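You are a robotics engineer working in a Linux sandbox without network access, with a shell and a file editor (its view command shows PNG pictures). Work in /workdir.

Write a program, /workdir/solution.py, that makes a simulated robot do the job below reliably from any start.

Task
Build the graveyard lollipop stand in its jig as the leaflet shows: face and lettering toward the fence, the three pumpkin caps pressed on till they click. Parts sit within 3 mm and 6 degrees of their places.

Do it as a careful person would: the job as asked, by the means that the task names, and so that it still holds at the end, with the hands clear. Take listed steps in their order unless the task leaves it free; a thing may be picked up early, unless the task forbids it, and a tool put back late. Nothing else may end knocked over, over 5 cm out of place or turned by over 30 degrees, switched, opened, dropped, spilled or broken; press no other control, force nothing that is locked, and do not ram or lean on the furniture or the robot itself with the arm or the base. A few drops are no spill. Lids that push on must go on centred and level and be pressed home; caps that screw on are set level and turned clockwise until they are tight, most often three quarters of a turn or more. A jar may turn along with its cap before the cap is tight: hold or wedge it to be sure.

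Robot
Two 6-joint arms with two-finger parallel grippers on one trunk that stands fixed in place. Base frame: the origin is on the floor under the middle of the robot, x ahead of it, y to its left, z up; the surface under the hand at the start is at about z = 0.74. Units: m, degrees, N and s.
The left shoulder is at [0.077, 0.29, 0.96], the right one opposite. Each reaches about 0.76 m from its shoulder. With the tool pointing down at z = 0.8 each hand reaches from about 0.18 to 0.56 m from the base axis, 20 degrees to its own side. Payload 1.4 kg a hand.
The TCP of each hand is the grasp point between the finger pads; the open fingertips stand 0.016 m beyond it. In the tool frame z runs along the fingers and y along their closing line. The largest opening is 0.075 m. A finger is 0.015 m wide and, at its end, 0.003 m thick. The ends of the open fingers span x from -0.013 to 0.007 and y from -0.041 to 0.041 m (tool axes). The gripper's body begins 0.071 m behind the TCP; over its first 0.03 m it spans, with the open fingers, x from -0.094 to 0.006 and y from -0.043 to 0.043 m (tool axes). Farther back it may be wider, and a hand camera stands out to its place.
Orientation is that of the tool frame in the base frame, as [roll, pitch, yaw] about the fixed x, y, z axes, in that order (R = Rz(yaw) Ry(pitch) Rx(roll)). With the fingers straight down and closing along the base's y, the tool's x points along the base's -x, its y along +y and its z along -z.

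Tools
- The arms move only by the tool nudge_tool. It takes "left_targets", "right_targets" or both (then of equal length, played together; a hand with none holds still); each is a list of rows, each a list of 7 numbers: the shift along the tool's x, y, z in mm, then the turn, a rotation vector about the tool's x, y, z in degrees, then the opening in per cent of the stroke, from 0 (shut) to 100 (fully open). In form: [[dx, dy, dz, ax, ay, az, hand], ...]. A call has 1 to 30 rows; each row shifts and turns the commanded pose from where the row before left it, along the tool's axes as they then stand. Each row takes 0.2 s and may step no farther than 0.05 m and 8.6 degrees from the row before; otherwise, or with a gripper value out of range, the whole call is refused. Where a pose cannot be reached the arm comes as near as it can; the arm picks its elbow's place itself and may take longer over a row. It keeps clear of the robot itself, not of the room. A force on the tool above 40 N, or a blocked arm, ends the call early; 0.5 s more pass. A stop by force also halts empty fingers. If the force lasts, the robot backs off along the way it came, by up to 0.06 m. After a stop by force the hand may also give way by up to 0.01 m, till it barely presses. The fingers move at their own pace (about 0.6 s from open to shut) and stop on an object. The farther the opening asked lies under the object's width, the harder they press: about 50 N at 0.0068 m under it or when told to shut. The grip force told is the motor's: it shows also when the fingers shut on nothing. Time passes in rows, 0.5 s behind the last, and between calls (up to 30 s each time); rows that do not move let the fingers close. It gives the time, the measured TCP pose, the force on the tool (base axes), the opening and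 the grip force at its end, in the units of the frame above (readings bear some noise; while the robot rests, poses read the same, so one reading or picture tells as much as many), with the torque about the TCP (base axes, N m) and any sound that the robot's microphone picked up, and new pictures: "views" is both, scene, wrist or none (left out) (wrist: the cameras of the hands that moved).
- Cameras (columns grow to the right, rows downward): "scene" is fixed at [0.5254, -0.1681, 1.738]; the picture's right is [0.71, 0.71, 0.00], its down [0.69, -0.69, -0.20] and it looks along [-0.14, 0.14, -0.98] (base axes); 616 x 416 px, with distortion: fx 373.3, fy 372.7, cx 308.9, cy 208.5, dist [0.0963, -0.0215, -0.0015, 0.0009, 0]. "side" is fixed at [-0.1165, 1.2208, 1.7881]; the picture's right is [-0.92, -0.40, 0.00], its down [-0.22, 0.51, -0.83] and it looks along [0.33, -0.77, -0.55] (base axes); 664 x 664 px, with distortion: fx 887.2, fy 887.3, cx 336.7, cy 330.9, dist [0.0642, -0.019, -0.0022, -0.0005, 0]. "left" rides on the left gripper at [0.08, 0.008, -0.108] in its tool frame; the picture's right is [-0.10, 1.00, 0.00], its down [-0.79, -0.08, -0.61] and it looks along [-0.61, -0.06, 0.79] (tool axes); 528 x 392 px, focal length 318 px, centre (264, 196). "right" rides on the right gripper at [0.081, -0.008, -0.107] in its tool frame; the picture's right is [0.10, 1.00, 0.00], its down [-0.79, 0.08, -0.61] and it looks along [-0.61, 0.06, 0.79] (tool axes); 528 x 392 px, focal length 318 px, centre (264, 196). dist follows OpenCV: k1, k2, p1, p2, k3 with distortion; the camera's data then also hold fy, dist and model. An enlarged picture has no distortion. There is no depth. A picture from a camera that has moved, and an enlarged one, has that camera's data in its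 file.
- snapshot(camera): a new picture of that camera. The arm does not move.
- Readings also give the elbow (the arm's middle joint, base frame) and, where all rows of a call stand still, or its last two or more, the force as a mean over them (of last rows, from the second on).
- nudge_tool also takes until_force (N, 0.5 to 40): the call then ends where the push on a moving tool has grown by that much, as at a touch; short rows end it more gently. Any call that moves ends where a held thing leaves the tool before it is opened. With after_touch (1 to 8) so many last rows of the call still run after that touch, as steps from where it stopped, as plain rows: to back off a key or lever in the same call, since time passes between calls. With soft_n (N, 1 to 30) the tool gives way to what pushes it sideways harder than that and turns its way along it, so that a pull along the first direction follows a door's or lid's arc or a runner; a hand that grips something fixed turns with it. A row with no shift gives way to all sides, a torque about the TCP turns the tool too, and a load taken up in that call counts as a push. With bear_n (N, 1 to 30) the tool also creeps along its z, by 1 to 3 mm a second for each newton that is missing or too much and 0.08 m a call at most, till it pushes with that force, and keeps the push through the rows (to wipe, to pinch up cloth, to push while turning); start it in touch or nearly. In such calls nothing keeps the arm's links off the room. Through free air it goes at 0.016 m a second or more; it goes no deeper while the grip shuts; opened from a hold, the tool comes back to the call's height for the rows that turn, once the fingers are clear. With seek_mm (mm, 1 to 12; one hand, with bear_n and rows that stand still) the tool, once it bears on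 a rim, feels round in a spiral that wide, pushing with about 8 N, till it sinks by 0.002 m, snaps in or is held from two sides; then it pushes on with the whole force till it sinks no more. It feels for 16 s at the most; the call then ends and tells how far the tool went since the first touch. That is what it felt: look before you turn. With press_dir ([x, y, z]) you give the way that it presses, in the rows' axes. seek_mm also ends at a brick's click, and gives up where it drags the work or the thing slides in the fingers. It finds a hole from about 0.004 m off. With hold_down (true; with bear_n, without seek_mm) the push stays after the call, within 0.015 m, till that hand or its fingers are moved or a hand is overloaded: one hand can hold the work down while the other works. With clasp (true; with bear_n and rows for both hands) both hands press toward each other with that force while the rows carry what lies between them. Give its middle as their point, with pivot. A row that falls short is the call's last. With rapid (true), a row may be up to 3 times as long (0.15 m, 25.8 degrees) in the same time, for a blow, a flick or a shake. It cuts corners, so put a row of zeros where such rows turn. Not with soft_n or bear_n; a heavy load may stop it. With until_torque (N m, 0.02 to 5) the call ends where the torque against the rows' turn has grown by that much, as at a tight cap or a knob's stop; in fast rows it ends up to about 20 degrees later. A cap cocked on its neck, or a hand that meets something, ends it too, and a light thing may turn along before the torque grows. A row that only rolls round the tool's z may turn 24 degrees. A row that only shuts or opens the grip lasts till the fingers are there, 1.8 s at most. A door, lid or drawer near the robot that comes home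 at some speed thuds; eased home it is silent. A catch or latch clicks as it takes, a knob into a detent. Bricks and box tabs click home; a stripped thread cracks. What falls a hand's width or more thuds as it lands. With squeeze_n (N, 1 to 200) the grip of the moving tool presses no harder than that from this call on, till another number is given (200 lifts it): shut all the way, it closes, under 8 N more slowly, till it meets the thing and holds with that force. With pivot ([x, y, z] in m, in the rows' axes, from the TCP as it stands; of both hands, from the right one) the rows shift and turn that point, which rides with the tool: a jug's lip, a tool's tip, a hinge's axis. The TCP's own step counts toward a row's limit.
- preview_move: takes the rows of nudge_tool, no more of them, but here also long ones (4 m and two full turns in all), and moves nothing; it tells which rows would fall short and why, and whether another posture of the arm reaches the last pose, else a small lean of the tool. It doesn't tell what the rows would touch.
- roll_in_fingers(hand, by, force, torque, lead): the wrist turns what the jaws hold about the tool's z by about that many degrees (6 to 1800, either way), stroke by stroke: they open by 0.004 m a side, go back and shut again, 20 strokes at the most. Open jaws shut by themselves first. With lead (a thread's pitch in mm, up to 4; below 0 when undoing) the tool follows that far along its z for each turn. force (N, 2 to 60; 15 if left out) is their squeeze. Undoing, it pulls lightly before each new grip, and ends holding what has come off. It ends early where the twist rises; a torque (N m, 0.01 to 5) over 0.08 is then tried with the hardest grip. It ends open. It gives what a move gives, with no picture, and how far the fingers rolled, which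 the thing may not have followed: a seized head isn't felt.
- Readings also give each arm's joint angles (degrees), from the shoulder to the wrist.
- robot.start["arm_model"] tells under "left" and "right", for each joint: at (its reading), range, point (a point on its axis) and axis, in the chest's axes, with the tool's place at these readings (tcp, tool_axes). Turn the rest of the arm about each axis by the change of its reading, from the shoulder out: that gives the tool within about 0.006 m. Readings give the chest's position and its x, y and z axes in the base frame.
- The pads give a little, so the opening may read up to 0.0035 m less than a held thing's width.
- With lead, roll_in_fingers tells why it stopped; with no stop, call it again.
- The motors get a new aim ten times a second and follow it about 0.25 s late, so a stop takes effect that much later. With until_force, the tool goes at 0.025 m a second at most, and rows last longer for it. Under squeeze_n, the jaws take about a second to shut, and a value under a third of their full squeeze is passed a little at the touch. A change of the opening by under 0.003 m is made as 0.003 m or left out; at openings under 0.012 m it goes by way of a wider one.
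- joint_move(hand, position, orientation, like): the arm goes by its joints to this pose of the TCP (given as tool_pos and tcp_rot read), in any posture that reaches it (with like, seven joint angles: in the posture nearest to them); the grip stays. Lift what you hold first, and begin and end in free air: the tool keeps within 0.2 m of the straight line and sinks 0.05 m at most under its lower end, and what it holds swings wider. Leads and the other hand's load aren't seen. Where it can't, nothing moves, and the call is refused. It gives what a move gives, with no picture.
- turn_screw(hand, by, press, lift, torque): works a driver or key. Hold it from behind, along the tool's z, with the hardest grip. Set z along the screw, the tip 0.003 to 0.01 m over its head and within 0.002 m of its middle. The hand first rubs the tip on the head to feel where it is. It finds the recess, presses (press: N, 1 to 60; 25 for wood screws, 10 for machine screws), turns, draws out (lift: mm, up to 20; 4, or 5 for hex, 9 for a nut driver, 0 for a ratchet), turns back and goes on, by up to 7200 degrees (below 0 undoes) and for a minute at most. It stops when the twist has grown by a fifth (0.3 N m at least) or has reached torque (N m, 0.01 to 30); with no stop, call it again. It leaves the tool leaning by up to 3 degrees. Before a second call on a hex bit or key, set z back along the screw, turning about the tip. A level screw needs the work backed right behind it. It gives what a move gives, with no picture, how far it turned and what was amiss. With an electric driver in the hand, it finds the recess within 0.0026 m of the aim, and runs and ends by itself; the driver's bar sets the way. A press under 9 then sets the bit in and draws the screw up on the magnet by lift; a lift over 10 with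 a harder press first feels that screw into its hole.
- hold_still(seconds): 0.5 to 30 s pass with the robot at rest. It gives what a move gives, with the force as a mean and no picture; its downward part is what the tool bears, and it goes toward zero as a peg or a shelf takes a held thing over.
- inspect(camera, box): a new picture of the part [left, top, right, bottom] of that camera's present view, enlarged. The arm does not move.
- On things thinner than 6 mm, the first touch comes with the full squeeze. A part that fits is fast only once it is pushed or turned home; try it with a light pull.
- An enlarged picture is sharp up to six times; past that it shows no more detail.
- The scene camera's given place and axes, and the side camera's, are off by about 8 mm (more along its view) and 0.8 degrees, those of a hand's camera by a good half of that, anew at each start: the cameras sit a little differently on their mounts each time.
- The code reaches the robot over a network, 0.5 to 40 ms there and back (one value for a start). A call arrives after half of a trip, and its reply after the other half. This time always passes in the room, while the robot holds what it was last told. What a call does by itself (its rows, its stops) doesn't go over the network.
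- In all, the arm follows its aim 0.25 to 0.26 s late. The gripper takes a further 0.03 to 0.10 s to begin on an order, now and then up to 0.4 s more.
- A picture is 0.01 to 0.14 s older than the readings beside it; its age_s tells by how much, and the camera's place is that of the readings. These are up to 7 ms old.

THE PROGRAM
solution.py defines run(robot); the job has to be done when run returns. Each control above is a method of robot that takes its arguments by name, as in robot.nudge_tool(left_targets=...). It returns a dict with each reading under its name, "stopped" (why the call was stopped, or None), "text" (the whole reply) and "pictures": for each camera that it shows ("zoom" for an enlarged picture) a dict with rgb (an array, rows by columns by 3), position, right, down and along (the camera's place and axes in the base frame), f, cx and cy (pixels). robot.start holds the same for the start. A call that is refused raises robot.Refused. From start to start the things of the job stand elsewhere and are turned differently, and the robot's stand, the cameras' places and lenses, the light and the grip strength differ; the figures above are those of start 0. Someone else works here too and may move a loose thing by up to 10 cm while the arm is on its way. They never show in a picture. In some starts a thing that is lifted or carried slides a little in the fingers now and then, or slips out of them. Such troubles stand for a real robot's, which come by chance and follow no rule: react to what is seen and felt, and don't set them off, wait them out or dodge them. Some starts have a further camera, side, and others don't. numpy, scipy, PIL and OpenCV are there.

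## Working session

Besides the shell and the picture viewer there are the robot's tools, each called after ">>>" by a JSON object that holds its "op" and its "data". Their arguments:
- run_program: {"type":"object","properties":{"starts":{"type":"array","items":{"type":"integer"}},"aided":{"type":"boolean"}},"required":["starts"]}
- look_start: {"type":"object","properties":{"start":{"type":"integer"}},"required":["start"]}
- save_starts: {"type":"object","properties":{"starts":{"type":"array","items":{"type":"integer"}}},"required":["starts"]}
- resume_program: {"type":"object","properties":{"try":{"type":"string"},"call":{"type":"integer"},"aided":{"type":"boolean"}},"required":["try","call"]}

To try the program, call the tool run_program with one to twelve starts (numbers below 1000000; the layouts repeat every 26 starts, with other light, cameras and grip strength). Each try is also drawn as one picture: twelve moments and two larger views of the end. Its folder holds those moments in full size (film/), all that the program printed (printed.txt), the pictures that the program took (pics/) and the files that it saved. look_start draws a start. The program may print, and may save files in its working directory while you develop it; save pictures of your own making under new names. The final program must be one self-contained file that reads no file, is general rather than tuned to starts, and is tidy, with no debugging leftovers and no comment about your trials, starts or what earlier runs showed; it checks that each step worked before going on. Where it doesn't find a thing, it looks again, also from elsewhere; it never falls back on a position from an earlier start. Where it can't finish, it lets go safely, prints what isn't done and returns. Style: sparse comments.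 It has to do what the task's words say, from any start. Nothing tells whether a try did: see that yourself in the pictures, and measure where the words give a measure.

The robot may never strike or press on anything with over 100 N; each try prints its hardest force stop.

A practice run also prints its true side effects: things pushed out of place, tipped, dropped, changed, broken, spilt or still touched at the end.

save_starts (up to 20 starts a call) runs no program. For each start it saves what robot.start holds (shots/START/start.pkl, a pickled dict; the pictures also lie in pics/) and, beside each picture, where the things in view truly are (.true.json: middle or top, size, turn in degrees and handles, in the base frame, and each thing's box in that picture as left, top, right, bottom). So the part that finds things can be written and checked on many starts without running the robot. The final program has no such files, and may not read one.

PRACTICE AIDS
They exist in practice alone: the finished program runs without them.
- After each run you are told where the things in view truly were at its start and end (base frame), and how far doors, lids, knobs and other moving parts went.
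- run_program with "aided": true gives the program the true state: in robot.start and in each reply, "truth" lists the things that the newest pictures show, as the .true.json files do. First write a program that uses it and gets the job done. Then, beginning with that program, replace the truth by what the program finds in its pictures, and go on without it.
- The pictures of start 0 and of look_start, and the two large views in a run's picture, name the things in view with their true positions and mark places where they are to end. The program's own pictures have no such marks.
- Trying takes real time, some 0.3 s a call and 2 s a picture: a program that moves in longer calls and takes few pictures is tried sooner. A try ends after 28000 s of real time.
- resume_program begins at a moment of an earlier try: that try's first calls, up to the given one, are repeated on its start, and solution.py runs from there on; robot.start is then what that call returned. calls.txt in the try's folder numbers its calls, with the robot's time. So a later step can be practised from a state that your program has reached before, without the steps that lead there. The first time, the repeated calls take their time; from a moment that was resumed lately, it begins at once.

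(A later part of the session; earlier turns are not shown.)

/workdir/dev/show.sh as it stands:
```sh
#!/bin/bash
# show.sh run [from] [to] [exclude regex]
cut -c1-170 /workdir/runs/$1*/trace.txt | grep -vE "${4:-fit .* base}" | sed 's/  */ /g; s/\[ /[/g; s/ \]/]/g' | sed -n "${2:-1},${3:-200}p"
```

```bash
cd /workdir && cat src/10_geom.py src/50_rig.py
```

```text
"""Builds the graveyard lollipop stand.

The base in its jig serves to calibrate the arms and cameras. Each part is
found by fitting its shape to picture edges, picked with a planned grip (passed
between the hands where it has to be turned over), lined up over its place with
both hand cameras, and pushed home.
"""
import contextlib
import functools
import itertools

import cv2
import numpy as np
from scipy.sparse.csgraph import dijkstra
from scipy.spatial import ConvexHull, cKDTree
from scipy.spatial.transform import Rotation

MM, DEG = 1e-3, np.pi / 180
UP = np.array([0.0, 0.0, 1.0])
TABLE_Z = 0.740
BASE_Z = 0.768
RNG = np.random.default_rng(0)
norm = np.linalg.norm


class Trouble(Exception):
    """A step did not work out."""


# ---------------------------------------------------------------- geometry

def frame(R=None, p=(0, 0, 0)):
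    R = np.eye(3) if R is None else np.asarray(R)
    p = np.asarray(p, float)
    M = np.zeros(np.broadcast_shapes(R.shape[:-2], p.shape[:-1]) + (4, 4))
    M[..., :3, :3], M[..., :3, 3], M[..., 3, 3] = R, p, 1
    return M


def shift(x=0.0, y=0.0, z=0.0):
    return frame(None, np.stack(np.broadcast_arrays(x, y, z), -1))


def spin(axis, degrees):
    a = np.asarray(degrees, float) * DEG
    i, j = (axis + 1) % 3, (axis + 2) % 3
    M = np.zeros(a.shape + (4, 4))
    M[..., axis, axis] = M[..., 3, 3] = 1
    M[..., i, i] = M[..., j, j] = np.cos(a)
    M[..., j, i] = np.sin(a)
    M[..., i, j] = -np.sin(a)
    return M


def rx(degrees):
    return spin(0, degrees)


def ry(degrees):
    return spin(1, degrees)


def rz(degrees):
    return spin(2, degrees)


def inv(M):
    R = np.swapaxes(M[..., :3, :3], -1, -2)
    return frame(R, -(R @ M[..., :3, 3:])[..., 0])


def apply(M, X):
    X = np.asarray(X, float)
    if X.ndim == 1:
        return M[..., :3, :3] @ X + M[..., :3, 3]
    return X @ np.swapaxes(M[..., :3, :3], -1, -2) + M[..., None, :3, 3]


def unit(v):
    return v / np.maximum(norm(v, axis=-1, keepdims=True), 1e-12)


def motion(x):
    """Rigid motion for a shift and a rotation vector."""
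    return frame(Rotation.from_rotvec(x[..., 3:]).as_matrix(), x[..., :3])


def twist(M):
    return np.concatenate([M[..., :3, 3], Rotation.from_matrix(M[..., :3, :3]).as_rotvec()], -1)


def angle(u, v):
    return np.arccos(np.clip((unit(u) * unit(v)).sum(-1), -1, 1)) / DEG


def heading(M):
    return np.arctan2(M[1, 0], M[0, 0]) / DEG


def swing(u, v):
    """The smallest rotation that takes direction u to v."""
    return motion(np.r_[0, 0, 0, unit(np.cross(u, v)) * angle(u, v) * DEG])


def between(A, B, n):
    """n poses on the straight way from A to B, the last being B."""
    return A @ motion(np.arange(1, n + 1)[:, None] / n * twist(inv(A) @ B))


def adjoint(M):
    R = M[:3, :3]
    return np.block([[R, np.cross(M[:3, 3], R.T).T], [np.zeros((3, 3)), R]])


def grid(*axes):
    return [a.ravel() for a in np.meshgrid(*axes, indexing='ij')]


def box_points(low, high):
    return np.array(list(itertools.product(*zip(low, high))))


class Guess:
    """An uncertain pose: about @ motion(root @ z) @ inv(about) @ pose, z being unit noise."""

    def __init__(self, pose, mm=0.0, degrees=0.0, about=None):
        self.pose = pose
        self.about = frame(None, pose[:3, 3]) if about is None else about
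        self.root = np.diag(np.r_[np.broadcast_to(mm, 3) * MM, np.broadcast_to(degrees, 3) * DEG])

    def at(self, z):
        return self.about @ motion(z @ self.root.T) @ inv(self.about) @ self.pose

    def gain(self):
        return adjoint(self.about) @ self.root

    def narrowed(self, z, cov):
        new = Guess(self.at(z), about=self.about)
        new.root = self.root @ np.linalg.cholesky(cov + 1e-12 * np.eye(6))
        return new

    def spread(self, point):
        """Largest standard deviation of a point that rides on the pose."""
        A = self.gain()
        return norm(A[:3] + np.cross(A[3:].T, point).T, 2)


# -------------------------------------------------------------- kinematics

SIDE = {'left': -1, 'right': 1}
Q_LOW = np.array([-148.0, -88, 2, -88, 2, -118])
Q_HIGH = np.array([173.0, 118, 175, 88, 178, 118])
SHOULDER, UPPER, FORE, CRANK, WRIST, REACH, ASIDE = 0.02, 0.264, 0.245, 0.06, 0.074, 0.1665, 0.044
STRAIGHT = np.arctan2(CRANK, FORE) / DEG
LENS = {'left': shift(0.0797, 0.008, -0.1073) @ rz(95.7) @ rx(-37.86),
        'right': shift(0.0795, -0.0077, -0.1076) @ rz(84.5) @ rx(-37.86)}


def mount(hand):
    return np.array([0.06, -0.3 * SIDE[hand], 0.96])


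def links(hand, q, stand=np.eye(4)):
    """Frames of upper arm, forearm, wrist and tool."""
    s = SIDE[hand]
    q = np.moveaxis(np.asarray(q, float), -1, 0)
    upper = stand @ frame(None, mount(hand)) @ rz(s * q[0]) @ shift(SHOULDER) @ ry(q[1])
    fore = upper @ shift(z=UPPER) @ ry(q[2])
    wrist = fore @ shift(-CRANK, 0, FORE) @ ry(q[3])
    tool = wrist @ shift(z=WRIST) @ rx(s * (q[4] - 90)) @ rz(s * q[5]) @ shift(ASIDE, 0, REACH)
    return upper, fore, wrist, tool


def forward(hand, q, stand=np.eye(4)):
    return links(hand, q, stand)[3]


def inverse(hand, M):
    """Joint angles for tool poses; NaN where the arm is too short."""
    s = SIDE[hand]
    w = apply(M, [-ASIDE, 0, -REACH]) - mount(hand)
    turn = np.arctan2(w[..., 1], w[..., 0]) / DEG
    R = rz(-turn) @ M
    lean = np.arcsin(np.clip(-R[..., 1, 2], -1, 1)) / DEG
    pitch = np.arctan2(R[..., 0, 2], R[..., 2, 2]) / DEG % 360
    R = rx(-lean) @ ry(-pitch) @ R
    roll = np.arctan2(R[..., 1, 0], R[..., 0, 0]) / DEG
    u = np.hypot(w[..., 0], w[..., 1]) - SHOULDER - WRIST * np.sin(pitch * DEG)
    v = w[..., 2] - WRIST * np.cos(pitch * DEG)
    fore = np.hypot(FORE, CRANK)
    k = (u * u + v * v - UPPER ** 2 - fore ** 2) / (2 * UPPER * fore)
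    bend = np.arccos(np.where(np.abs(k) <= 1, k, np.nan))
    lift = (np.arctan2(u, v) - np.arctan2(fore * np.sin(bend), UPPER + fore * np.cos(bend))) / DEG
    elbow = bend / DEG + STRAIGHT
    return np.stack([s * turn, lift, elbow, pitch - lift - elbow, 90 + s * lean, s * roll], -1)


def wrist_radius(q):
    """How far the wrist stands before the first joint's axis."""
    leans = np.cumsum(q[..., 1:4], -1) - (0, STRAIGHT, 0)
    return SHOULDER + np.sin(leans * DEG) @ (UPPER, np.hypot(FORE, CRANK), WRIST)


def jacobian(hand, q):
    """Shift and turn of the tool, in base axes, per radian of each joint."""
    tool = forward(hand, q)
    moved = twist(inv(tool) @ forward(hand, q + 0.01 * np.eye(6))) / (0.01 * DEG)
    return np.c_[moved[:, :3] @ tool[:3, :3].T, moved[:, 3:] @ tool[:3, :3].T].T


def gravity(q):
    """Rough load on each joint, N m."""
    wrist = 1.5 * np.sin(q[..., 1:4].sum(-1) * DEG)
    elbow = wrist + 5.1 * np.sin((q[..., 1] + q[..., 2] - STRAIGHT) * DEG)
    shoulder = elbow + 8.5 * np.sin(q[..., 1] * DEG)
    zero = np.zeros_like(wrist)
    return np.stack([zero, shoulder, elbow, wrist, zero, zero], -1)


def tool_pose(yaw, tilt, roll=0.0):
    """Fingers down, then leant by tilt toward the heading yaw."""
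    return rz(yaw) @ ry(180 - np.asarray(tilt, float)) @ rz(roll)


# ------------------------------------------------------------------- robot

# Unknowns of an arm: joint zeros, sag under load, shift and turn of its camera and of its mount.
ARM_SPREAD = np.r_[1.2, 1.2, 1.2, 1.5, 1.5, 3.0, 0, 0.04, 0.12, 0.2, 0, 0,
                   [4 * MM] * 3, [0.45 * DEG] * 3, [2.5 * MM] * 3, 0.5 * DEG, 0.5 * DEG, 0]
BASE_SPREAD = np.array([0.02, 0.02, 1.5])
PLAY = 0.07
LEVER = np.array([0.5, 0.5, 0.4, 0.25, 0.2, 0.1]) * DEG
FRICTION = np.array([0.2, 0.5, -0.7, 0.7, 0.5, 0.5])
STIFFNESS = np.array([80.0, 80, 80, 10, 10, 10]) * DEG
PARKED = np.array([0.0, -50, 130, 75, 90, 0])
RAISED = np.array([0.0, -30, 75, 25, 90, 0])


def true_joints(read, errors):
    return read + errors[..., :6] + errors[..., 6:12] * gravity(read)


def true_stand(hand, errors):
    at = frame(None, mount(hand))
    return at @ motion(errors[..., 18:]) @ inv(at)


def camera_pose(picture):
    axes = np.array([picture['right'], picture['down'], picture['along']]).T
    return frame(Rotation.from_matrix(axes).as_matrix(), picture['position'])


class Arm:
    def __init__(self, hand):
        self.hand = hand
        self.errors, self.stand = np.zeros(len(ARM_SPREAD)), np.eye(4)
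        self.balance = np.ones(3)
        self.opening = WIDE
        self.held = self.grip = self.span = self.aim = None
        self.stopped = False

    def note(self, reply):
        def value(name):
            return np.array(reply[f'{self.hand}_{name}'], float)

        self.reading = frame(Rotation.from_euler('xyz', value('tcp_rot'), degrees=True).as_matrix(), value('tool_pos'))
        self.read = inverse(self.hand, self.reading)
        if not self.read[2] > STRAIGHT + 4:
            self.read = np.delete(value('joint angles'), 2)
        self.width, self.force = float(value('grip_width')), value('ft_force')
        if self.held:
            self.held.pose = self.pose @ self.grip

    def forward(self, q):
        return forward(self.hand, q, self.stand)

    def inverse(self, pose):
        return inverse(self.hand, inv(self.stand) @ pose)

    @property
    def q(self):
        return true_joints(self.read, self.errors)

    @property
    def pose(self):
        return self.forward(self.q)

    @property
    def commanded(self):
        q = true_joints(inverse(self.hand, self.aim), self.errors)
        return q if np.isfinite(q).all() else self.q

    @property
    def lens(self):
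        return LENS[self.hand] @ motion(self.errors[12:18])

    def as_read(self, q):
        read = 2 * q - true_joints(q, self.errors)
        return read + q - true_joints(read, self.errors)

    def strain(self, q):
        """Cost of postures: it grows toward the joints' limits and is infinite past them."""
        read = self.as_read(q)
        room = np.minimum(read - Q_LOW, Q_HIGH - read)
        room[..., 2] = np.minimum(room[..., 2], (read[..., 2] - STRAIGHT - 7) / 2.5)
        room[..., 0] = np.minimum(room[..., 0], (wrist_radius(read) - 0.05) / 0.004)
        room = np.nan_to_num(room, nan=-1)
        return np.where(room.min(-1) > 0, np.exp(-np.abs(room) / 4).sum(-1), np.inf)

    def lean(self, force, point):
        """How far the joints have to be sent beyond their place to push with the force at the point."""
        wrench = np.r_[force, np.cross(point - self.pose[:3, 3], force)]
        return wrench @ jacobian(self.hand, self.q) / STIFFNESS

    def spheres(self, q=None, opening=None):
        """Centres and radii of the spheres round the arm and what it holds."""
        q = self.q if q is None else q
        X, radii = arm_at(self, q, self.width if opening is None else opening), RADII
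        if self.held:
            skin = SKINS[self.held.kind]
            X = np.concatenate([X, apply(self.forward(q) @ self.grip, skin)], -2)
            radii = np.r_[radii, np.full(len(skin), MM)]
        return X, radii

    def hold(self):
        return Grip(self, inv(self.grip), self.span)

    def blockers(self):
        half = shift(y=self.width / 2)
        return [(FINGER, self.pose @ half), (FINGER, self.pose @ np.diag([1, -1, 1, 1]) @ half), (PALM, self.pose)]


SKINS = {kind: shape.skin() for kind, shape in SHAPES.items()}


class Rig:
    """Both arms, their calibration against the base, and the things round them."""

    def __init__(self, robot):
        self.robot = robot
        self.arms = [Arm(hand) for hand in SIDE]
        self.clicked = False
        self.note(robot.start)
        for arm in self.arms:
            arm.aim = arm.reading
        self.things = [fixture(np.eye(4), (-130, 160), (-445, 445), (790, 854)),
                       zone(np.eye(4), (-130, 10), (-50, 50), (850, 1800))]
        self.base = None
        self.sightings = []
        self.z = np.zeros(3 + 2 * len(ARM_SPREAD))
        self.root = np.eye(len(self.z))

    def note(self, reply):
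        for arm in self.arms:
            arm.note(reply)
        self.clicked |= any(sound in str(reply.get('heard')) for sound in ('snap', 'click'))
        return reply

    def other(self, arm):
        return self.arms[arm is self.arms[0]]

    def loose(self, *but):
        """The things whose place is known and that no hand holds."""
        held = [arm.held for arm in self.arms]
        return [thing for thing in self.things if not thing.lost and thing not in (*but, *held)]

    # Calibration

    def unknowns(self, z, arm):
        n = len(ARM_SPREAD)
        x, y, turn = np.moveaxis(z[..., :3] * BASE_SPREAD, -1, 0)
        first = 3 + n * self.arms.index(arm)
        return shift(x, y) @ self.first_base @ rz(turn), z[..., first:first + n] * ARM_SPREAD

    def camera_on_base(self, z, arm, read):
        base, errors = self.unknowns(z, arm)
        tool = forward(arm.hand, true_joints(read, errors), true_stand(arm.hand, errors))
        return inv(base) @ tool @ LENS[arm.hand] @ motion(errors[..., 12:18])

    def sensitivity(self, arm, read):
        """Change of the camera's pose, in its own axes, with the unknowns and with the joints' play."""
        back = inv(self.camera_on_base(self.z, arm, read))
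        by_z = twist(back @ self.camera_on_base(self.z + 0.01 * np.eye(len(self.z)), arm, read)).T / 0.01
        return by_z, twist(back @ self.camera_on_base(self.z, arm, read + PLAY * np.eye(6))).T

    def eye(self, arm):
        by_z, by_play = self.sensitivity(arm, arm.read)
        A = np.c_[1.5 * by_z @ self.root, 1.5 * by_play, np.diag([0.5 * MM] * 3 + [0.1 * DEG] * 3)]
        pose = arm.pose @ arm.lens
        guess = Guess(pose, about=pose)
        guess.root = np.linalg.cholesky(A @ A.T)
        return Eye(guess, arm.balance, self.hands())

    def learn(self, arm, eye):
        """Refits the unknowns with one more sighting of the base."""
        A = np.c_[adjoint(inv(eye.pose)) @ eye.guess.gain(), self.sensitivity(arm, arm.read)[1]]
        whiten = np.linalg.inv(np.linalg.cholesky(A @ A.T + np.diag([0.2 * MM] * 3 + [0.03 * DEG] * 3) ** 2))
        self.sightings.append((arm, arm.read, inv(eye.pose) @ self.base.pose, whiten))
        self.adjust()

    def adjust(self):
        for _ in range(3):
            H, g = np.eye(len(self.z)), -self.z
            for seer, read, back, whiten in self.sightings:
                off = whiten @ twist(back @ self.camera_on_base(self.z, seer, read))
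                J = whiten @ self.sensitivity(seer, read)[0]
                weight = 1 / np.sqrt(1 + (off @ off / 20) ** 2)
                H, g = H + weight * J.T @ J, g - weight * J.T @ off
            self.z = self.z + np.linalg.solve(H, g)
        self.root = np.linalg.cholesky(np.linalg.inv(H))
        for arm in self.arms:
            self.base.pose, arm.errors = self.unknowns(self.z, arm)
            arm.stand = true_stand(arm.hand, arm.errors)

    # Pictures

    def hands(self):
        return [blocker for arm in self.arms for blocker in arm.blockers()]

    def blockers(self, *but):
        return [(thing.shape, thing.pose) for thing in self.things
                if thing not in but and thing.kind != 'zone' and not thing.lost]

    def wait(self):
        self.note(self.robot.hold_still(seconds=0.5))

    def look(self, arm):
        self.wait()
        return View(self.robot.snapshot(camera=arm.hand)['pictures'][arm.hand], self.eye(arm))

    def enlarge(self, camera, view, X, most=4.0):
        """An enlarged picture of the part of a view that shows the points X, or None."""
        uv = view.project(X)
        if not view.shows(uv, 0).any():
            return None
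        uv = np.clip(uv, 0, view.size)
        size = view.size * max(((uv.max(0) - uv.min(0) + 16) / view.size).max(), 1 / most)
        if size[0] > 0.8 * view.size[0]:
            return None
        corner = np.clip((uv.max(0) + uv.min(0) - size) / 2, 0, view.size - size)
        box = [int(v) for v in (*corner, *(corner + size))]
        return View(self.robot.inspect(camera=camera, box=box)['pictures']['zoom'], view.eye)

    # Motion

    def clearance(self, arm, q, opening=None, things=None, apart=0.012):
        X, radii = arm.spheres(q, opening)
        return np.minimum(gap_to_room(X, radii, self.loose() if things is None else things),
                          gap_to_spheres(X, radii, *self.other(arm).spheres()) - apart)

    def send(self, arm, aims, **options):
        """Plays commanded poses."""
        steps = twist(inv(np.concatenate([arm.aim[None], aims[:-1]])) @ aims) / np.repeat([MM, DEG], 3)
        rows = []
        for step in steps:
            count = int(max(norm(step[:3]) / 48, norm(step[3:]) / 8.4)) + 1
            parts = motion(np.arange(count + 1)[:, None] / count * step * np.repeat([MM, DEG], 3))
            rows += list(twist(inv(parts[:-1]) @ parts[1:]) / np.repeat([MM, DEG], 3))
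        rows = np.c_[rows, np.full(len(rows), 100 * arm.opening / WIDE)]
        for i in range(0, len(rows), 30):
            try:
                reply = self.note(self.robot.nudge_tool(**{arm.hand + '_targets': rows[i:i + 30].tolist()}, **options))
            except self.robot.Refused as refusal:
                raise Trouble(f'a move was refused: {refusal}') from None
            arm.aim = arm.aim @ functools.reduce(np.matmul, motion(rows[i:i + 30, :6] * np.repeat([MM, DEG], 3)))
            if reply['stopped']:
                arm.aim, arm.stopped = arm.reading, True
                raise Trouble(f"the {arm.hand} arm was stopped: {reply['stopped']}")

    def follow(self, arm, path, tremble=0.0, fade=1.8):
        """Follows joint angles. A tremble, which dies away at the end, keeps the joints' friction from biasing them."""
        tail = np.r_[np.arange(fade, 0.1, -0.2), 0, 0]
        sway = np.r_[np.full(len(path), tremble), tail] * (-1) ** np.arange(len(path) + len(tail))
        path = np.vstack([path] + [path[-1]] * len(tail)) + sway[:, None] * FRICTION
        self.send(arm, forward(arm.hand, arm.as_read(path)))

    def straight(self, arm, pose, step):
        """Joint angles along the straight way from the commanded pose."""
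        start = arm.forward(arm.commanded)
        way = twist(inv(start) @ pose)
        count = int(max(norm(way[:3]) / step, norm(way[3:]) / DEG / 4)) + 1
        path = arm.inverse(between(start, pose, count))
        if np.isnan(path).any():
            raise Trouble('out of reach')
        return path

    def line(self, arm, pose, step=0.008, tremble=1.0, fade=1.2):
        self.follow(arm, self.straight(arm, pose, step), tremble, fade)

    def miss(self, arm, pose):
        off = twist(inv(arm.pose) @ pose)
        return norm(off[:3]) + 0.05 * norm(off[3:])

    def settle(self, arm, pose, within=1.0 * MM, tries=3, fade=1.8):
        """Moves to a pose in free air, making up for where the arm comes to rest."""
        for _ in range(tries):
            if self.miss(arm, pose) < within:
                break
            self.line(arm, pose, fade=fade)
            arm.aim = arm.reading

    def set_opening(self, arm, opening, **options):
        opening = float(np.clip(opening, 0, WIDE))
        if opening != arm.opening:
            arm.opening = opening
            self.send(arm, np.array([arm.aim] * 3), **options)

    def route(self, arm, goal):
        """Joint waypoints of a free way to the goal, or None."""
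        ends = np.array([arm.q, goal])
        opening = arm.width if arm.held else max(arm.width, arm.opening)
        tools = arm.forward(ends)
        offsets = [shift(z=h) @ tools for h in (0.03, 0.07, 0.13)] + [tools @ shift(z=-d) for d in (0.04, 0.09)]
        nodes = np.vstack([arm.inverse(M) for M in offsets]
                          + [ends - (0, a, b, 0, 0, 0) for a, b in ((8, 0), (18, 0), (25, -15), (40, -25))])
        blend = RNG.uniform(0, 1, (30, 1))
        high = blend * ends[0] + (1 - blend) * ends[1] + RNG.normal((0, -25, 10, 0, 0, 0), (15, 15, 15, 15, 15, 30), (30, 6))
        nodes = np.vstack([nodes, high, PARKED, RAISED])
        nodes = nodes[np.isfinite(arm.strain(nodes))]
        nodes = np.vstack([ends, nodes[self.clearance(arm, nodes, opening) > 0.004]])
        at_ends = self.clearance(arm, ends, opening)
        length = norm((nodes[:, None] - nodes) * LEVER, axis=2) + 0.03
        free = set()
        for _ in range(150):
            before = dijkstra(length, indices=0, return_predecessors=True)[1]
            if before[1] < 0:
                return None
            way = [1]
            while way[0]:
                way.insert(0, before[way[0]])
            for i, j in zip(way, way[1:]):
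                if (i, j) not in free:
                    q = np.linspace(nodes[i], nodes[j], int(length[i, j] / 0.008))
                    need = (at_ends + 0.15 * norm((q[:, None] - ends) * LEVER, axis=2)).min(1)
                    if (wrist_radius(q).min() < 0.04
                            or (self.clearance(arm, q, opening) < np.minimum(need, 0.015) - 1.5 * MM).any()):
                        length[i, j] = length[j, i] = np.inf
                        break
                    free.add((i, j))
            else:
                return nodes[way]
        return None

    def move(self, arm, goal):
        """Takes the arm to joint angles by a free way, parking the other arm if it is in the way."""
        other = self.other(arm)
        crowded = gap_to_spheres(*arm.spheres(goal[None]), *other.spheres())[0] < 0.012
        way = None if crowded else self.route(arm, goal)
        if way is None and norm((other.q - PARKED) * LEVER) > 0.02:
            self.travel(other, self.route(other, PARKED))
            way = self.route(arm, goal)
        self.travel(arm, way)

    def travel(self, arm, way):
        if way is None:
            raise Trouble('no free way for the arm')
        path = []
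        for a, b in zip(way, way[1:]):
            tools = arm.forward(np.linspace(a, b, 21))
            steps = twist(inv(tools[:-1]) @ tools[1:])
            count = int(20 * max(norm(steps[:, :3], axis=1).max() / 0.03, norm(steps[:, 3:], axis=1).max() / DEG / 7)) + 2
            share = np.linspace(0, 1, count + 1)[1:, None]
            path += [a + (b - a) * share, b[None]]
        self.follow(arm, np.vstack(path))
        arm.aim = arm.reading
        if self.miss(arm, arm.forward(way[-1])) > 0.025:
            raise Trouble('the arm fell short')

    def park(self, arm):
        if norm((arm.q - PARKED) * LEVER) > 0.02:
            self.move(arm, PARKED)

    def vantages(self, arm, point, distances, count=600, tilts=(-15, 60), lift=0.25):
        """Random postures from which the hand's camera has the point in view, clear of the fingers."""
        toward = point - mount(arm.hand)
        yaw = np.arctan2(toward[1], toward[0]) / DEG + RNG.uniform(-90, 90, count)
        tools = tool_pose(yaw, RNG.uniform(*tilts, count), RNG.uniform(-110, 110, count) * RNG.uniform(0, 1, count) ** 0.5)
        spot = unit(np.array([0, -lift, 1])) * RNG.uniform(*distances, (count, 1))
        tools[:, :3, 3] = point - (tools @ arm.lens @ frame(None, spot))[:, :3, 3]
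        q = arm.inverse(tools)
        return q[arm.strain(q) < 0.6]
```

```bash
cd /workdir && dev/show.sh 025 1 200 "fit .*base|lower|push " | cut -c1-150 | tail -110
```

```text
 [159] examine pegged [12. -254. 26.] tilt 0
 fit 38 pegged sup 0.89 n 805 z [0. -0.4 0.5 -0.1 -0. 0.] sd 1.33
 result 166.0 [-8.2 -166. -7.5 -0.3 -0.1 -10.8] F [0.6 -0.5 0.3] w 75.0 
 [169] pick right pegged w9 play 14 tilt 20 at [0. 26. 103.]
 fit 39 pegged sup 0.69 n 416 z [0.2 1. -0.6 -0.7 0.1 -0.1] sd 2.16
 fit 40 pegged sup 0.90 n 1210 z [-0.3 -1.2 0.6 0.6 -0.1 0.1] sd 0.67
 shut [-0.8 0. 1.2] [-0.4 0.2 1.1 0.1 0. 0.3] F [0.7 0.1 0.8] w 8.6 
 [180] insert right tilt 20 at [-0. 25. 102.]
 fit 43 pegged sup 0.95 n 929 z [0.1 0.6 -0.2 0.1 0. 0.2] sd 0.25
 hover [-0.1 -0.4 30.6] [0. -0.4 30.6 -0.2 0.5 -0.6] F [0.2 0.2 -0.7] w 8.6 
 fit 46 pegged sup 0.90 n 1050 z [0. -0.1 0. 0. 0. 0.] sd 0.23
 hover [-1.3 0.1 18.] [-1.2 0.1 18. -0.1 0.2 0.1] F [-0.7 0.6 -0.9] w 8.6 
 pushed 0 [-0. 0.8 1. 0.1 0.1 -0.2] F [-1.5 -0.3 -0.6] w 8.6 
 [203] let_go right w 8.6 F [-1.5 -0.3 -0.6]
 fit 49 pegged sup 0.92 n 1048 z [1. -0.8 -0.1 -0.1 -0.1 0.2] sd 0.22
 result 0.6 [0.4 0. 0.5 -0.2 -0.2 -0.1] F [0.5 -0.1 0.7] w 75.0 
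 STEP 1 forked
 checkpoint 1 call 213
 [223] survey lost: []
 [223] examine forked [78. -267. 68.] tilt 0
 fit 51 forked sup 0.86 n 1040 z [0.2 -0.4 0.3 -0.2 -0.1 -0.1] sd 1.44
 result 189.7 [-179.8 -59.6 -21.5 -0.9 0.2 -101.3] F [-0.6 -0.5 0.] w 75.0 
 [233] pick right forked w58 play 14 tilt 61 at [4. -0. 118.]
 fit 52 forked sup 0.86 n 882 z [0.1 0.1 0.7 0. -0.3 0.2] sd 0.55
 fit 53 forked sup 0.86 n 1961 z [0. 0. -0. 0. 0.1 -0.1] sd 0.31
 shut [0.8 0. 0.1] [0.7 0.1 0.2 -0.1 0.3 0.1] F [-0.1 0.3 0.1] w 58.3 
 [244] insert right tilt 60 at [4. -0. 117.]
 fit 56 pegged sup 0.91 n 347 z [-0.3 -0.3 -0.9 0.2 0. -0.1] sd 0.74
 fit 57 forked sup 0.86 n 1779 z [0.3 0.1 -0.2 -0.1 -0.1 -0.4] sd 0.37
 hover [-0.2 -1.2 142.1] [-0.2 -1.2 142.1 -0.5 0.7 0.7] F [-1.1 -0.1 0.] w 58.3 
 fit 60 pegged sup 0.92 n 327 z [-0. -0.3 -0.5 0.1 -0. 0.] sd 0.73
 fit 61 forked sup 0.89 n 1906 z [-0.2 0. -0.1 0.1 0.3 0.1] sd 0.32
 hover [-0.2 0.8 133.1] [-0.2 0.8 133.1 0.1 0.7 -0.4] F [-0.8 -0.6 -0.1] w 58.3 
 pushed 0 [5.7 -0.9 1.8 -0. -1.2 0.1] F [0. -0.8 -0.2] w 58.3 
 [281] let_go right w 58.3 F [0. -0.8 -0.2]
 fit 64 pegged sup 0.87 n 383 z [0.2 -0.1 0.4 -0.1 0. 0.3] sd 0.63
 fit 65 forked sup 0.74 n 1479 z [-3.3 0.2 -0.7 -0. 0. -0.2] sd 0.50
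 result 0.9 [2.6 -1. 0.3 -0.1 -1.7 -0.6] F [-0.3 -0.2 -1.2] w 75.0 
 STEP 2 yellow
 checkpoint 2 call 291
 [300] survey lost: []
 [300] examine yellow [-316. 292. -15.] tilt 83
yellow: the arm fell short
 [306] recover 
 [314] survey lost: []
 [314] examine yellow [-316. 292. -15.] tilt 83
 fit 68 yellow sup 0.90 n 934 z [-0.2 -0.2 0.2 0. 0. -0.1] sd 1.87
 fit 69 yellow sup 0.90 n 934 z [0.2 0.3 0.2 0. 0. -0.2] sd 1.87
 fit 70 yellow sup 0.88 n 942 z [1. 0.3 -0. -0.5 0.2 -5.] sd 1.92
 fit 71 yellow sup 0.90 n 935 z [-0.7 -1.6 0.3 0.2 -0.6 4.8] sd 1.87
 fit 72 yellow sup 0.35 n 859 z [0.7 -0.2 0.1 -0.9 0.8 -1.5] sd 2.04
 result 385.0 [-335.6 95.7 -5.3 -78. 53.9 88.4] F [0.6 -0.8 0.2] w 75.0 
 [323] pick left yellow w4 play 14 tilt 15 at [-4. -1. 58.]
 fit 73 yellow sup 0.89 n 524 z [0.1 -0.2 0.1 -0. 0.1 0.1] sd 0.96
 fit 74 yellow sup 0.89 n 1458 z [0. 0. 0.1 -0. -0.1 -0.] sd 0.70
 shut [0.2 -0. 0.2] [0.3 -0.3 0.1 0.1 0. -0.] F [0.6 0.1 0.] w 2.7 
 [333] hand_over to right w26 tilt 60 at [-3. -3. 88.] gap 12.3
 fit 75 yellow sup 0.89 n 767 z [0.3 0. 0.1 0.1 0.2 0.1] sd 1.06
 fit 76 yellow sup 0.89 n 536 z [0.2 -0.1 0.2 0.1 -0.2 -0.] sd 2.55
 fit 77 yellow sup 0.89 n 1308 z [-0. 0.1 0. 0.3 0.1 -0.1] sd 0.84
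 shut [-0.2 -0. 0.7] [-0.7 -0.3 1. -0.1 -0. -0.] F [-0.2 -0.3 0.7] w 25.1 
 [353] let_go left w 2.7 F [0.6 -0.3 0.]
 [356] insert right tilt 60 at [-4. -4. 87.]
 fit 80 yellow sup 0.93 n 585 z [0.3 0.4 0.2 -0.2 -0. 0.1] sd 1.04
 hover [1.9 -1.5 34.5] [1.9 -1.5 34.5 -0.3 -0.3 0.3] F [0.6 0.1 -0.3] w 25.1 
 fit 83 yellow sup 0.96 n 1023 z [-0.1 0.4 0.4 0.1 0.1 0.1] sd 1.04
 hover [0.2 -0.5 24.4] [0.2 -0.5 24.4 0.2 -0.3 -0.3] F [-1.1 0. 0.] w 25.1 
 pushed 0 [-0.6 -1.5 1. -0.3 0.2 -0.1] F [0.7 0.2 -0.6] w 25.1 
 fit 86 yellow sup 0.88 n 925 z [0.4 -0.2 -0.2 -0. -0.1 -0.] sd 0.30
 plumb [0. 0.3 0.] [0.6 1.1 0.7 -0.6 -0.8 180.] F [-0.2 0.3 0.] w 25.1 
 [387] let_go right w 25.3 F [1.3 -0.3 0.2]
 fit 89 yellow sup 0.90 n 978 z [0.9 0. -0.5 -1.1 -0.3 -0.1] sd 0.28
 result 2.5 [0.1 1. 0.7 0.5 -5.9 179.5] F [0. -0.4 -0.1] w 74.7 
 STEP 3 purple
 checkpoint 3 call 397
 [406] survey lost: []
 [406] examine purple [-241. -233. -15.] tilt 83
purple: the arm fell short
 [408] recover 
 [416] survey lost: []
 [416] examine purple [-241. -233. -15.] tilt 83
purple: the arm fell short
 [422] recover 
purple: the arm fell short
 [424] recover 
purple: the arm fell short
 [426] recover 
purple: the arm fell short
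 [428] recover 
purple: the arm fell short
 [430] recover 
purple: the arm fell short
 [432] recover 
purple: the arm fell short
 [434] recover 
purple: the arm fell short
 [436] recover 
purple: the arm fell short
 [438] recover 
purple: the arm fell short
 [440] recover 
purple: the arm fell short
 [442] recover 
purple: the arm fell short
 [444] recover 
purple: the arm fell short
 [446] recover 
the arm fell short
Not done: purple, red, ghost, round, pointed, cross, post, post, post, rail, cap, cap, cap
calls 448 real 663 in calls 567
```

```bash
cd /workdir && cat src/80_job.py
```

```text
# ---------------------------------------------------------------- handling

SQUEEZE = 40
LETTERING = {'round': (26, 50), 'pointed': (26, 50), 'cross': (43, 55), 'ghost': (55, 81)}


def surround(part, pad=0.012):
    return apply(part.pose, box_points(part.shape.low - pad, part.shape.high + pad))


def skin_of(part):
    return apply(part.pose, SKINS[part.kind][::4])


def faces_back(part, views, blockers):
    """Whether the views show the part's lettering, or its blank side, the other way round than its pose has it."""
    y, z = np.meshgrid(np.arange(-15, 15, 0.5), np.arange(*LETTERING[part.kind], 0.5))
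    most, wrong = 300, False
    for view in views:
        origin = view.eye.pose[:3, 3]
        side = np.sign(apply(inv(part.pose), origin)[0])
        X = apply(part.pose, np.stack([4.5 * side + 0 * y, y, z], -1) * MM)
        uv = view.project(X)
        area = cv2.contourArea(uv[[0, 0, -1, -1], [0, -1, -1, 0]].astype(np.float32))
        covered = hidden(origin, X[::4, ::4].reshape(-1, 3), [*blockers, *view.eye.blockers]).mean()
        if area > most and view.shows(uv).all() and covered < 0.05:
            strokes = cv2.morphologyEx(sample(view.logs, uv).mean(2), cv2.MORPH_BLACKHAT, np.ones((17, 17), np.uint8))
            most, wrong = area, (np.percentile(strokes, 92) > 0.22) != (side < 0)
            print('      strokes', part.kind, side, round(area), np.percentile(strokes, 92))  # dev
    return wrong


class Hands:
    """Looking at parts, and taking, passing, setting down and inserting them."""

    def __init__(self, rig, survey):
        self.rig, self.survey = rig, survey

    # Seeing

    def views_of(self, arm, X):
        """The hand camera's picture, and an enlarged one of the points X."""
        view = self.rig.look(arm)
        close = self.rig.enlarge(arm.hand, view, X)
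        return [view, close] if close else [view]

    def base_views(self, arm, X):
        """Views whose camera pose is corrected by what they show of the base."""
        rig, views = self.rig, self.views_of(arm, X)
        sight(views[0].eye, rig.base.shape, rig.base.pose, views, rig.blockers(rig.base))
        return views

    def vantage(self, arm, X, distances, unlike=(), but=(), elevation=45, keep_off=()):
        """A posture whose camera sees the points X well, from another side than the directions unlike."""
        rig, other, middle = self.rig, self.rig.other(arm), X.mean(0)
        q = np.vstack([rig.vantages(arm, middle, span, count, (-25, 75))
                       for span, count in ((distances, 2500), ((distances[1], 0.5), 800))])
        lenses = (arm.forward(q) @ arm.lens)[:, :3, 3]
        rays = unit(lenses - middle)
        cost = (arm.strain(q) + ((angle(rays, UP) - 90 + elevation) / 30) ** 2 + 7 * norm(lenses - middle, axis=1)
                + 0.7 * norm((q - arm.q) * LEVER, axis=1))
        for ray in unlike:
            cost += 3 * (rays @ unit(ray)) ** 4
        free = []
        for batch in np.array_split(np.argsort(cost), len(q) // 200 + 1):
            batch = batch[rig.clearance(arm, q[batch], WIDE, apart=0.015) > 0.015]
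            for posture in keep_off:
                batch = batch[gap_to_spheres(*arm.spheres(q[batch], WIDE), *other.spheres(posture)) > 0.02]
            free += list(batch)
            if len(free) > 100:
                break
        if not free:
            raise Trouble('no place to look from')
        spheres = arm_at(other, keep_off[0] if len(keep_off) else other.q, other.width)
        blockers = rig.blockers(*but)
        return q[min(free[:150], key=lambda k: cost[k] + 6 * (shaded(lenses[k], X, spheres, RADII)
                                                             | hidden(lenses[k], X, blockers)).mean())]

    def watch(self, arm, *where, **how):
        self.rig.set_opening(arm, WIDE)
        self.rig.move(arm, self.vantage(arm, *where, **how))

    def nearer_arm(self, point):
        return min(self.rig.arms, key=lambda arm: norm(point - mount(arm.hand)))

    def fit(self, part, guess, views, least=0.5):
        """Sets a resting part's pose from the views if they show it."""
        fit = Fit(part.shape, guess, views, self.rig.blockers(part))
        if fit.support < least or fit.points < 25:
            return None
        part.put(fit.pose)
        return fit

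    def expect(self, part, guess, views, least=0.5):
        if not self.fit(part, guess, views, least):
            part.lost = True
            raise Trouble(f'the {part.kind} is not where it was')

    def resting(self, part, mm, turn):
        return Guess(part.pose, (mm, mm, 2.0), (2, 2, turn), frame(None, apply(part.pose, part.shape.middle)))

    def seated(self, part):
        return Guess(part.pose, (1, 1, 1), (3, 3, 1.5), part.pose)

    def examine(self, part, in_place=False):
        """Looks at a resting part from two sides and settles how it lies. Returns the views."""
        rig, kind, skin = self.rig, part.kind, skin_of(part)
        arm, at = self.nearer_arm(skin.mean(0)), apply(part.pose, anchor(kind))
        views, rays, poses, blockers = [], [], [part.pose], rig.blockers(part)
        for elevation in (58, 40):
            self.watch(arm, skin, (0.2, 0.3), rays, [part], elevation)
            views += self.views_of(arm, surround(part, 0.02))
            rays.append(views[-1].eye.pose[:3, 3] - skin.mean(0))
        if not (part.racked or in_place):
            x, y = grid(*[np.arange(-0.02, 0.0201, 0.002)] * 2)
            supports = self.survey.supports()
            spots = at + np.c_[x, y, 0 * x]
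            spots[:, 2] = part.pose[2, 3] if kind == 'rail' and not part.handled else ground_level(spots, supports)
            found = likely_poses(part, views[0], spots, blockers, LOOKS[kind][2], count=4)
            poses += [draped(kind, pose, supports) for pose in found]
        fit = best_fit(part, poses, views, blockers, (4, 4, 2), (4, 4, 4))
        if not fit:
            part.lost = True
            self.survey.phantoms.append((kind, at))
            raise Trouble(f'the {kind} is not where it seemed to be')
        part.put(fit.pose)
        if kind in LETTERING and faces_back(part, views, blockers):
            part.put(part.pose @ rz(180))
        return views

    def find_held(self, arm, views):
        """Measures how the part sits in the fingers, where it may have slid."""
        self.check_hold(arm)
        part, pose, best = arm.held, arm.held.pose, None
        for mm, degrees, particles in ((1.5, 2.5, 1500), (5, 8, 1500), (10, 20, 3000), (12, 45, 8000)):
            guess = Guess(pose, (mm, 1.5, mm), (2 + degrees / 4, degrees, 2 + degrees / 4), arm.pose)
            blockers = self.rig.blockers(part)
            fit = Fit(part.shape, guess, views, blockers, search(part.shape, guess, views, blockers, particles))
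            if fit.points >= 25 and fit.support > (best.support + 0.04 if best else 0.45):
                best = fit
            if best and best.support > 0.76 - degrees / 100:
                break
        if not best:
            raise Trouble(f'the {part.kind} is not to be made out in the hand')
        part.pose, arm.grip = best.pose, inv(arm.pose) @ best.pose

    def check_hold(self, arm):
        if arm.width < max(min(0.4 * arm.span, arm.span - 0.0035), 0.0008):
            part, arm.held = arm.held, None
            part.lost = True
            raise Trouble(f'the {part.kind} has slipped out')

    # Taking and letting go

    def pick(self, part, grip, views, lift=LIFT):
        """Takes a part that has been examined in the views."""
        close = self.stand_off(part, grip)
        self.expect(part, self.resting(part, 3, 2), close, 0.4)
        self.expect(part, self.resting(part, 2, 2), views + close)
        self.take(part, grip)
        if lift:
            self.rig.line(grip.arm, shift(z=lift) @ grip.arm.pose, 0.005)
            self.check_hold(grip.arm)

    def stand_off(self, part, grip):
        """Brings the hand before its grip and returns its views, which set the frame for closing in."""
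        rig, arm = self.rig, grip.arm
        q = arm.inverse(part.pose @ grip.pose @ shift(z=-APPROACH))
        if not np.isfinite(q).all():
            raise Trouble(f'the {part.kind} is out of reach')
        roomy = rig.clearance(arm, q[None], WIDE, apart=0 if rig.other(arm).held else -1)[0] > 0.008
        rig.set_opening(arm, WIDE if roomy else grip.width + grip.play)
        rig.move(arm, q)
        views = self.views_of(arm, surround(part, 0.006))
        views[0].eye.guess = Guess(views[0].eye.pose)
        return views

    def take(self, part, grip):
        rig, arm, tool = self.rig, grip.arm, part.pose @ grip.pose
        rig.set_opening(arm, grip.width + grip.play)
        rig.settle(arm, tool @ shift(z=-APPROACH), 3 * MM, 1)
        rig.settle(arm, tool @ shift(z=-0.02), 1.0 * MM, 2)
        rig.settle(arm, tool, 0.8 * MM, 2, fade=1.2)
        off = twist(inv(tool) @ arm.pose) * (1, 0, 1, 0, 1, 0)
        rig.set_opening(arm, 0, squeeze_n=SQUEEZE)
        rig.wait()
        self.trace('shut', off[:3], arm.pose, tool, arm)
        askew = grip.settled is not grip.pose
        if not max(grip.width - 0.0045, 0.001) < arm.width < grip.width + (0.009 if askew else 0.003):
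            self.let_go(arm, grip.width + grip.play)
            raise Trouble(f'no proper hold of the {part.kind}')
        giver = rig.other(arm)
        arm.held, arm.grip, arm.span = part, inv(grip.settled @ motion(off)), grip.width
        part.racked, part.handled = False, True
        if giver.held:
            giver.held = None
            self.let_go(giver, giver.span + RELEASE_PLAY)
        part.put(arm.pose @ arm.grip)

    def let_go(self, arm, opening):
        """Takes the load off the fingers, opens them and draws back along them."""
        rig = self.rig
        rig.line(arm, arm.pose)
        tool, arm.held = arm.pose, None
        rig.set_opening(arm, opening + 0.002)
        rig.settle(arm, tool, 1.5 * MM, 1, fade=1.0)
        rig.line(arm, tool @ shift(z=-APPROACH), 0.006)

    def show(self, arm, pose):
        """Holds the part before the other hand's camera and measures the grip. Returns the views."""
        part, watcher = arm.held, self.rig.other(arm)
        self.rig.move(arm, arm.inverse(pose))
        self.check_hold(arm)
        skin = skin_of(part)
        self.watch(watcher, skin, (0.18, 0.26), [(arm.pose @ arm.lens)[:3, 3] - skin.mean(0)], [part], 35)
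        views = self.views_of(arm, surround(part)) + self.views_of(watcher, surround(part))
        self.find_held(arm, views)
        return views

    def present(self, arm, planner):
        """Shows the part in an easy pose that is near the hand's own."""
        poses = planner.easy[arm]
        poses = poses[np.argsort(norm(twist(inv(arm.pose) @ poses) * (3, 3, 3, 1, 1, 1), axis=1))[:40]]
        room = self.rig.clearance(arm, arm.inverse(poses), apart=-1)
        self.show(arm, poses[np.minimum(room, 0.02).argmax()])

    def hand_over(self, grip, pose):
        """Passes the part into the grip, unless it has slid too far for that. Returns the arm that holds it."""
        giver = self.rig.other(grip.arm)
        part, before = giver.held, giver.grip
        views = self.show(giver, pose)
        if hands_gap(giver.hold(), grip) < 0 or norm(twist(inv(before) @ giver.grip)[3:]) > 8 * DEG:
            return giver
        before = giver.grip
        close = self.stand_off(part, grip)
        self.find_held(giver, close)
        if norm(twist(inv(before) @ giver.grip) * (1, 1, 1, 0.04, 0.04, 0.04)) > 0.006:
            return giver
        self.find_held(giver, views + close)
        self.take(part, grip)
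        return grip.arm

    def set_down(self, arm, planner):
        """Puts the held part on a free piece of the bench."""
        rig, part = self.rig, arm.held
        pose = planner.resting_place(arm)
        if pose is None:
            raise Trouble(f'nowhere to put the {part.kind} down')
        tool = pose @ inv(arm.grip)
        rig.move(arm, arm.inverse(shift(z=LIFT) @ tool))
        self.check_hold(arm)
        rig.settle(arm, shift(z=0.004) @ tool)
        rig.line(arm, shift(z=-0.003) @ tool, 0.0015, fade=0.6)
        self.trace('down', 0, part.pose, pose, arm)
        self.let_go(arm, arm.span + RELEASE_PLAY)
        part.put(shift(z=TABLE_Z - apply(pose, np.vstack(part.shape.corners))[:, 2].min()) @ pose)

    # Inserting

    def mouth(self, step, goal):
        """Points round the spot where the part enters."""
        shape = SHAPES[step.kind]
        half = np.array([0.008, 0.112 if step.kind == 'rail' else min(shape.high[1], 0.016)])
        z = step.rise + shape.low[2]
        return apply(goal, box_points((*-half, z + 0.001), (*half, z + 0.02)))

    def stereo(self, step, X):
        """Both hands' views of the points X, tied to the base and to the parts that the step builds on."""
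        views = [view for arm in self.rig.arms for view in self.base_views(arm, X)]
        for under in step.on:
            fit = self.fit(under.part, self.seated(under.part), views)
            if fit and len(step.on) == 1:
                for eye, pose in fit.eyes.items():
                    eye.guess = Guess(pose, 0.3, 0.03)
        return views

    def attend(self, arm, step, goal):
        """Sets the other hand to watch the spot where the held part enters, out of this arm's way."""
        tools = goal @ shift(z=np.array([step.rise + HOVER, step.rise / 2, 0])) @ inv(arm.grip)
        keep_off = arm.inverse(np.concatenate([tools, tools[-1:] @ shift(z=-APPROACH)]))
        if np.isnan(keep_off[:3]).any():
            raise Trouble(f'the place of the {step.kind} is out of reach')
        X, skin = self.mouth(step, goal), SKINS[step.kind]
        foot = apply(goal @ shift(z=step.rise + HOVER), skin[skin[:, 2] < skin[:, 2].min() + 0.016][::3])
        unlike = (tools[0] @ arm.lens)[:3, 3] - X.mean(0)
        self.watch(self.rig.other(arm), np.vstack([X, foot]), (0.18, 0.32), [unlike], [arm.held], 40,
                   keep_off[np.isfinite(keep_off).all(1)])

    def insert(self, arm, step, turn):
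        """Lines the held part up over its place and lowers it; tells whether it went home."""
        rig, part = self.rig, arm.held

        def goal():
            return step.goal(rig.base.pose) @ turn

        def tool(height):
            return goal() @ shift(z=height) @ inv(arm.grip)

        q = arm.inverse(np.array([tool(step.rise + height) for height in (0.016, 0.008)]))
        if np.isnan(q).any(1).all():
            raise Trouble(f'the place of the {part.kind} is out of reach')
        rig.move(arm, q[np.isnan(q).any(1).argmin()])
        self.check_hold(arm)
        self.attend(arm, step, goal())
        X = self.mouth(step, goal())
        tip = np.array([0, 0, part.shape.low[2]])
        for radius in (1.5, 2.5, 3.5, 4.5):
            for _ in range(5):
                before = arm.grip
                self.find_held(arm, self.stereo(step, X))
                slid = norm(twist(inv(before) @ arm.grip) * (1, 1, 1, 0.04, 0.04, 0.04)) > 0.003
                if slid and np.isinf(held_costs(arm, goal()[None], rig.loose(), step.rise + HOVER)[0]):
                    return False
                off = apply(inv(goal()) @ part.pose, tip) - tip
                self.trace('hover', off, part.pose, goal(), arm)
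                if norm(off[:2]) < 1.4 * MM and off[2] < step.rise + 2 * HOVER:
                    break
                rig.settle(arm, tool(step.rise + HOVER), 0.4 * MM)
            if self.lower(arm, step, goal(), radius * MM):
                return True
            rig.line(arm, tool(step.rise + HOVER), 0.004)
            rig.settle(arm, tool(step.rise + HOVER))
        raise Trouble(f'the {part.kind} does not go in')

    def trace(self, *what):
        pass

    def lower(self, arm, step, goal, radius):
        """Lowers the held part along the goal's axis, circling where it catches; tells whether it is down."""
        rig, part = self.rig, arm.held

        def height():
            return (inv(goal) @ part.pose)[2, 3]

        def tool(level):
            return goal @ shift(z=level) @ inv(arm.grip)

        catches = 0
        rig.clicked = False
        while catches < 3:
            before = height()
            level = max(before - 0.009, -0.005)
            rig.line(arm, tool(level), 0.0015, fade=0.4)
            self.trace('lower', level, part.pose, goal, arm)
            if height() < (0.005 if step.kind == 'cap' else 0.0015):
                break
            if height() > before - 0.002:
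                caught = height()
                self.circle(arm, tool(caught), radius, 0.007 + 0.003 * catches)
                self.trace('circle', caught, part.pose, goal, arm)
                catches += 1 if height() < caught - 0.002 else 2
        if step.kind == 'cap' and height() < step.rise - 0.002:
            self.press_home(arm, step)
            return True
        if height() > 0.004:
            return False
        self.push(arm, 4)
        self.trace('pushed', 0, part.pose, goal, arm)
        return height() < 0.003

    def circle(self, arm, tool, radius, sink):
        """A spiral out and back about the tool pose, under a downward push that is spent after sinking so far."""
        t = np.linspace(0, 1, 56)
        r, a = radius * np.interp(t, (0, 0.8, 1), (0.2, 1, 0)), t * 14 * np.pi
        path = arm.inverse(shift(r * np.cos(a), r * np.sin(a)) @ tool)
        if np.isnan(path).any():
            raise Trouble('out of reach')
        lean = arm.lean(-UP, apply(arm.held.pose, (0, 0, arm.held.shape.low[2])))
        lean *= sink / (arm.pose[2, 3] - arm.forward(arm.q + lean)[2, 3])
        self.rig.follow(arm, path + lean * np.interp(t, (0, 0.05, 0.9, 1), (0.3, 1, 1, 0.3))[:, None], 1.0, 0.4)

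    def push(self, arm, force):
        """Pushes the held part straight down and eases off again."""
        q = arm.q
        lean = arm.lean(-force * UP, arm.held.pose[:3, 3])
        rows = int(force / 3) + 2
        with contextlib.suppress(Trouble):
            self.rig.follow(arm, q + lean * np.linspace(0, 1, rows + 1)[1:, None], 0.7, 0.4)
        self.trace('push', force, arm.pose, arm.pose, arm)
        self.rig.follow(arm, np.linspace(arm.commanded, q, rows // 2 + 2)[1:], 0.7, 0.8)

    def press_home(self, arm, step):
        for force in (10, 17, 23, 29, 34):
            if not self.rig.clicked:
                self.push(arm, force)
        step.clicked |= self.rig.clicked

    def plumb(self, arm, step):
        """Stands a lollipop upright in its hole, where it has play."""
        rig, part = self.rig, arm.held
        ball = anchor(part.kind)
        for _ in range(4):
            self.find_held(arm, self.stereo(step, surround(part, 0.004)))
            off = (apply(part.pose, ball) - apply(step.goal(rig.base.pose), ball)) * (1, 1, 0)
            self.trace('plumb', off, part.pose, step.goal(rig.base.pose), arm)
            if norm(off) < 0.5 * MM:
                break
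            upright = frame(None, apply(part.pose, ball) - off) @ swing(part.pose[:3, 2], UP) @ frame(None, -apply(part.pose, ball))
            rig.line(arm, upright @ arm.pose, 0.001)
        rig.send(arm, np.array([arm.aim] * 4), squeeze_n=3)
```

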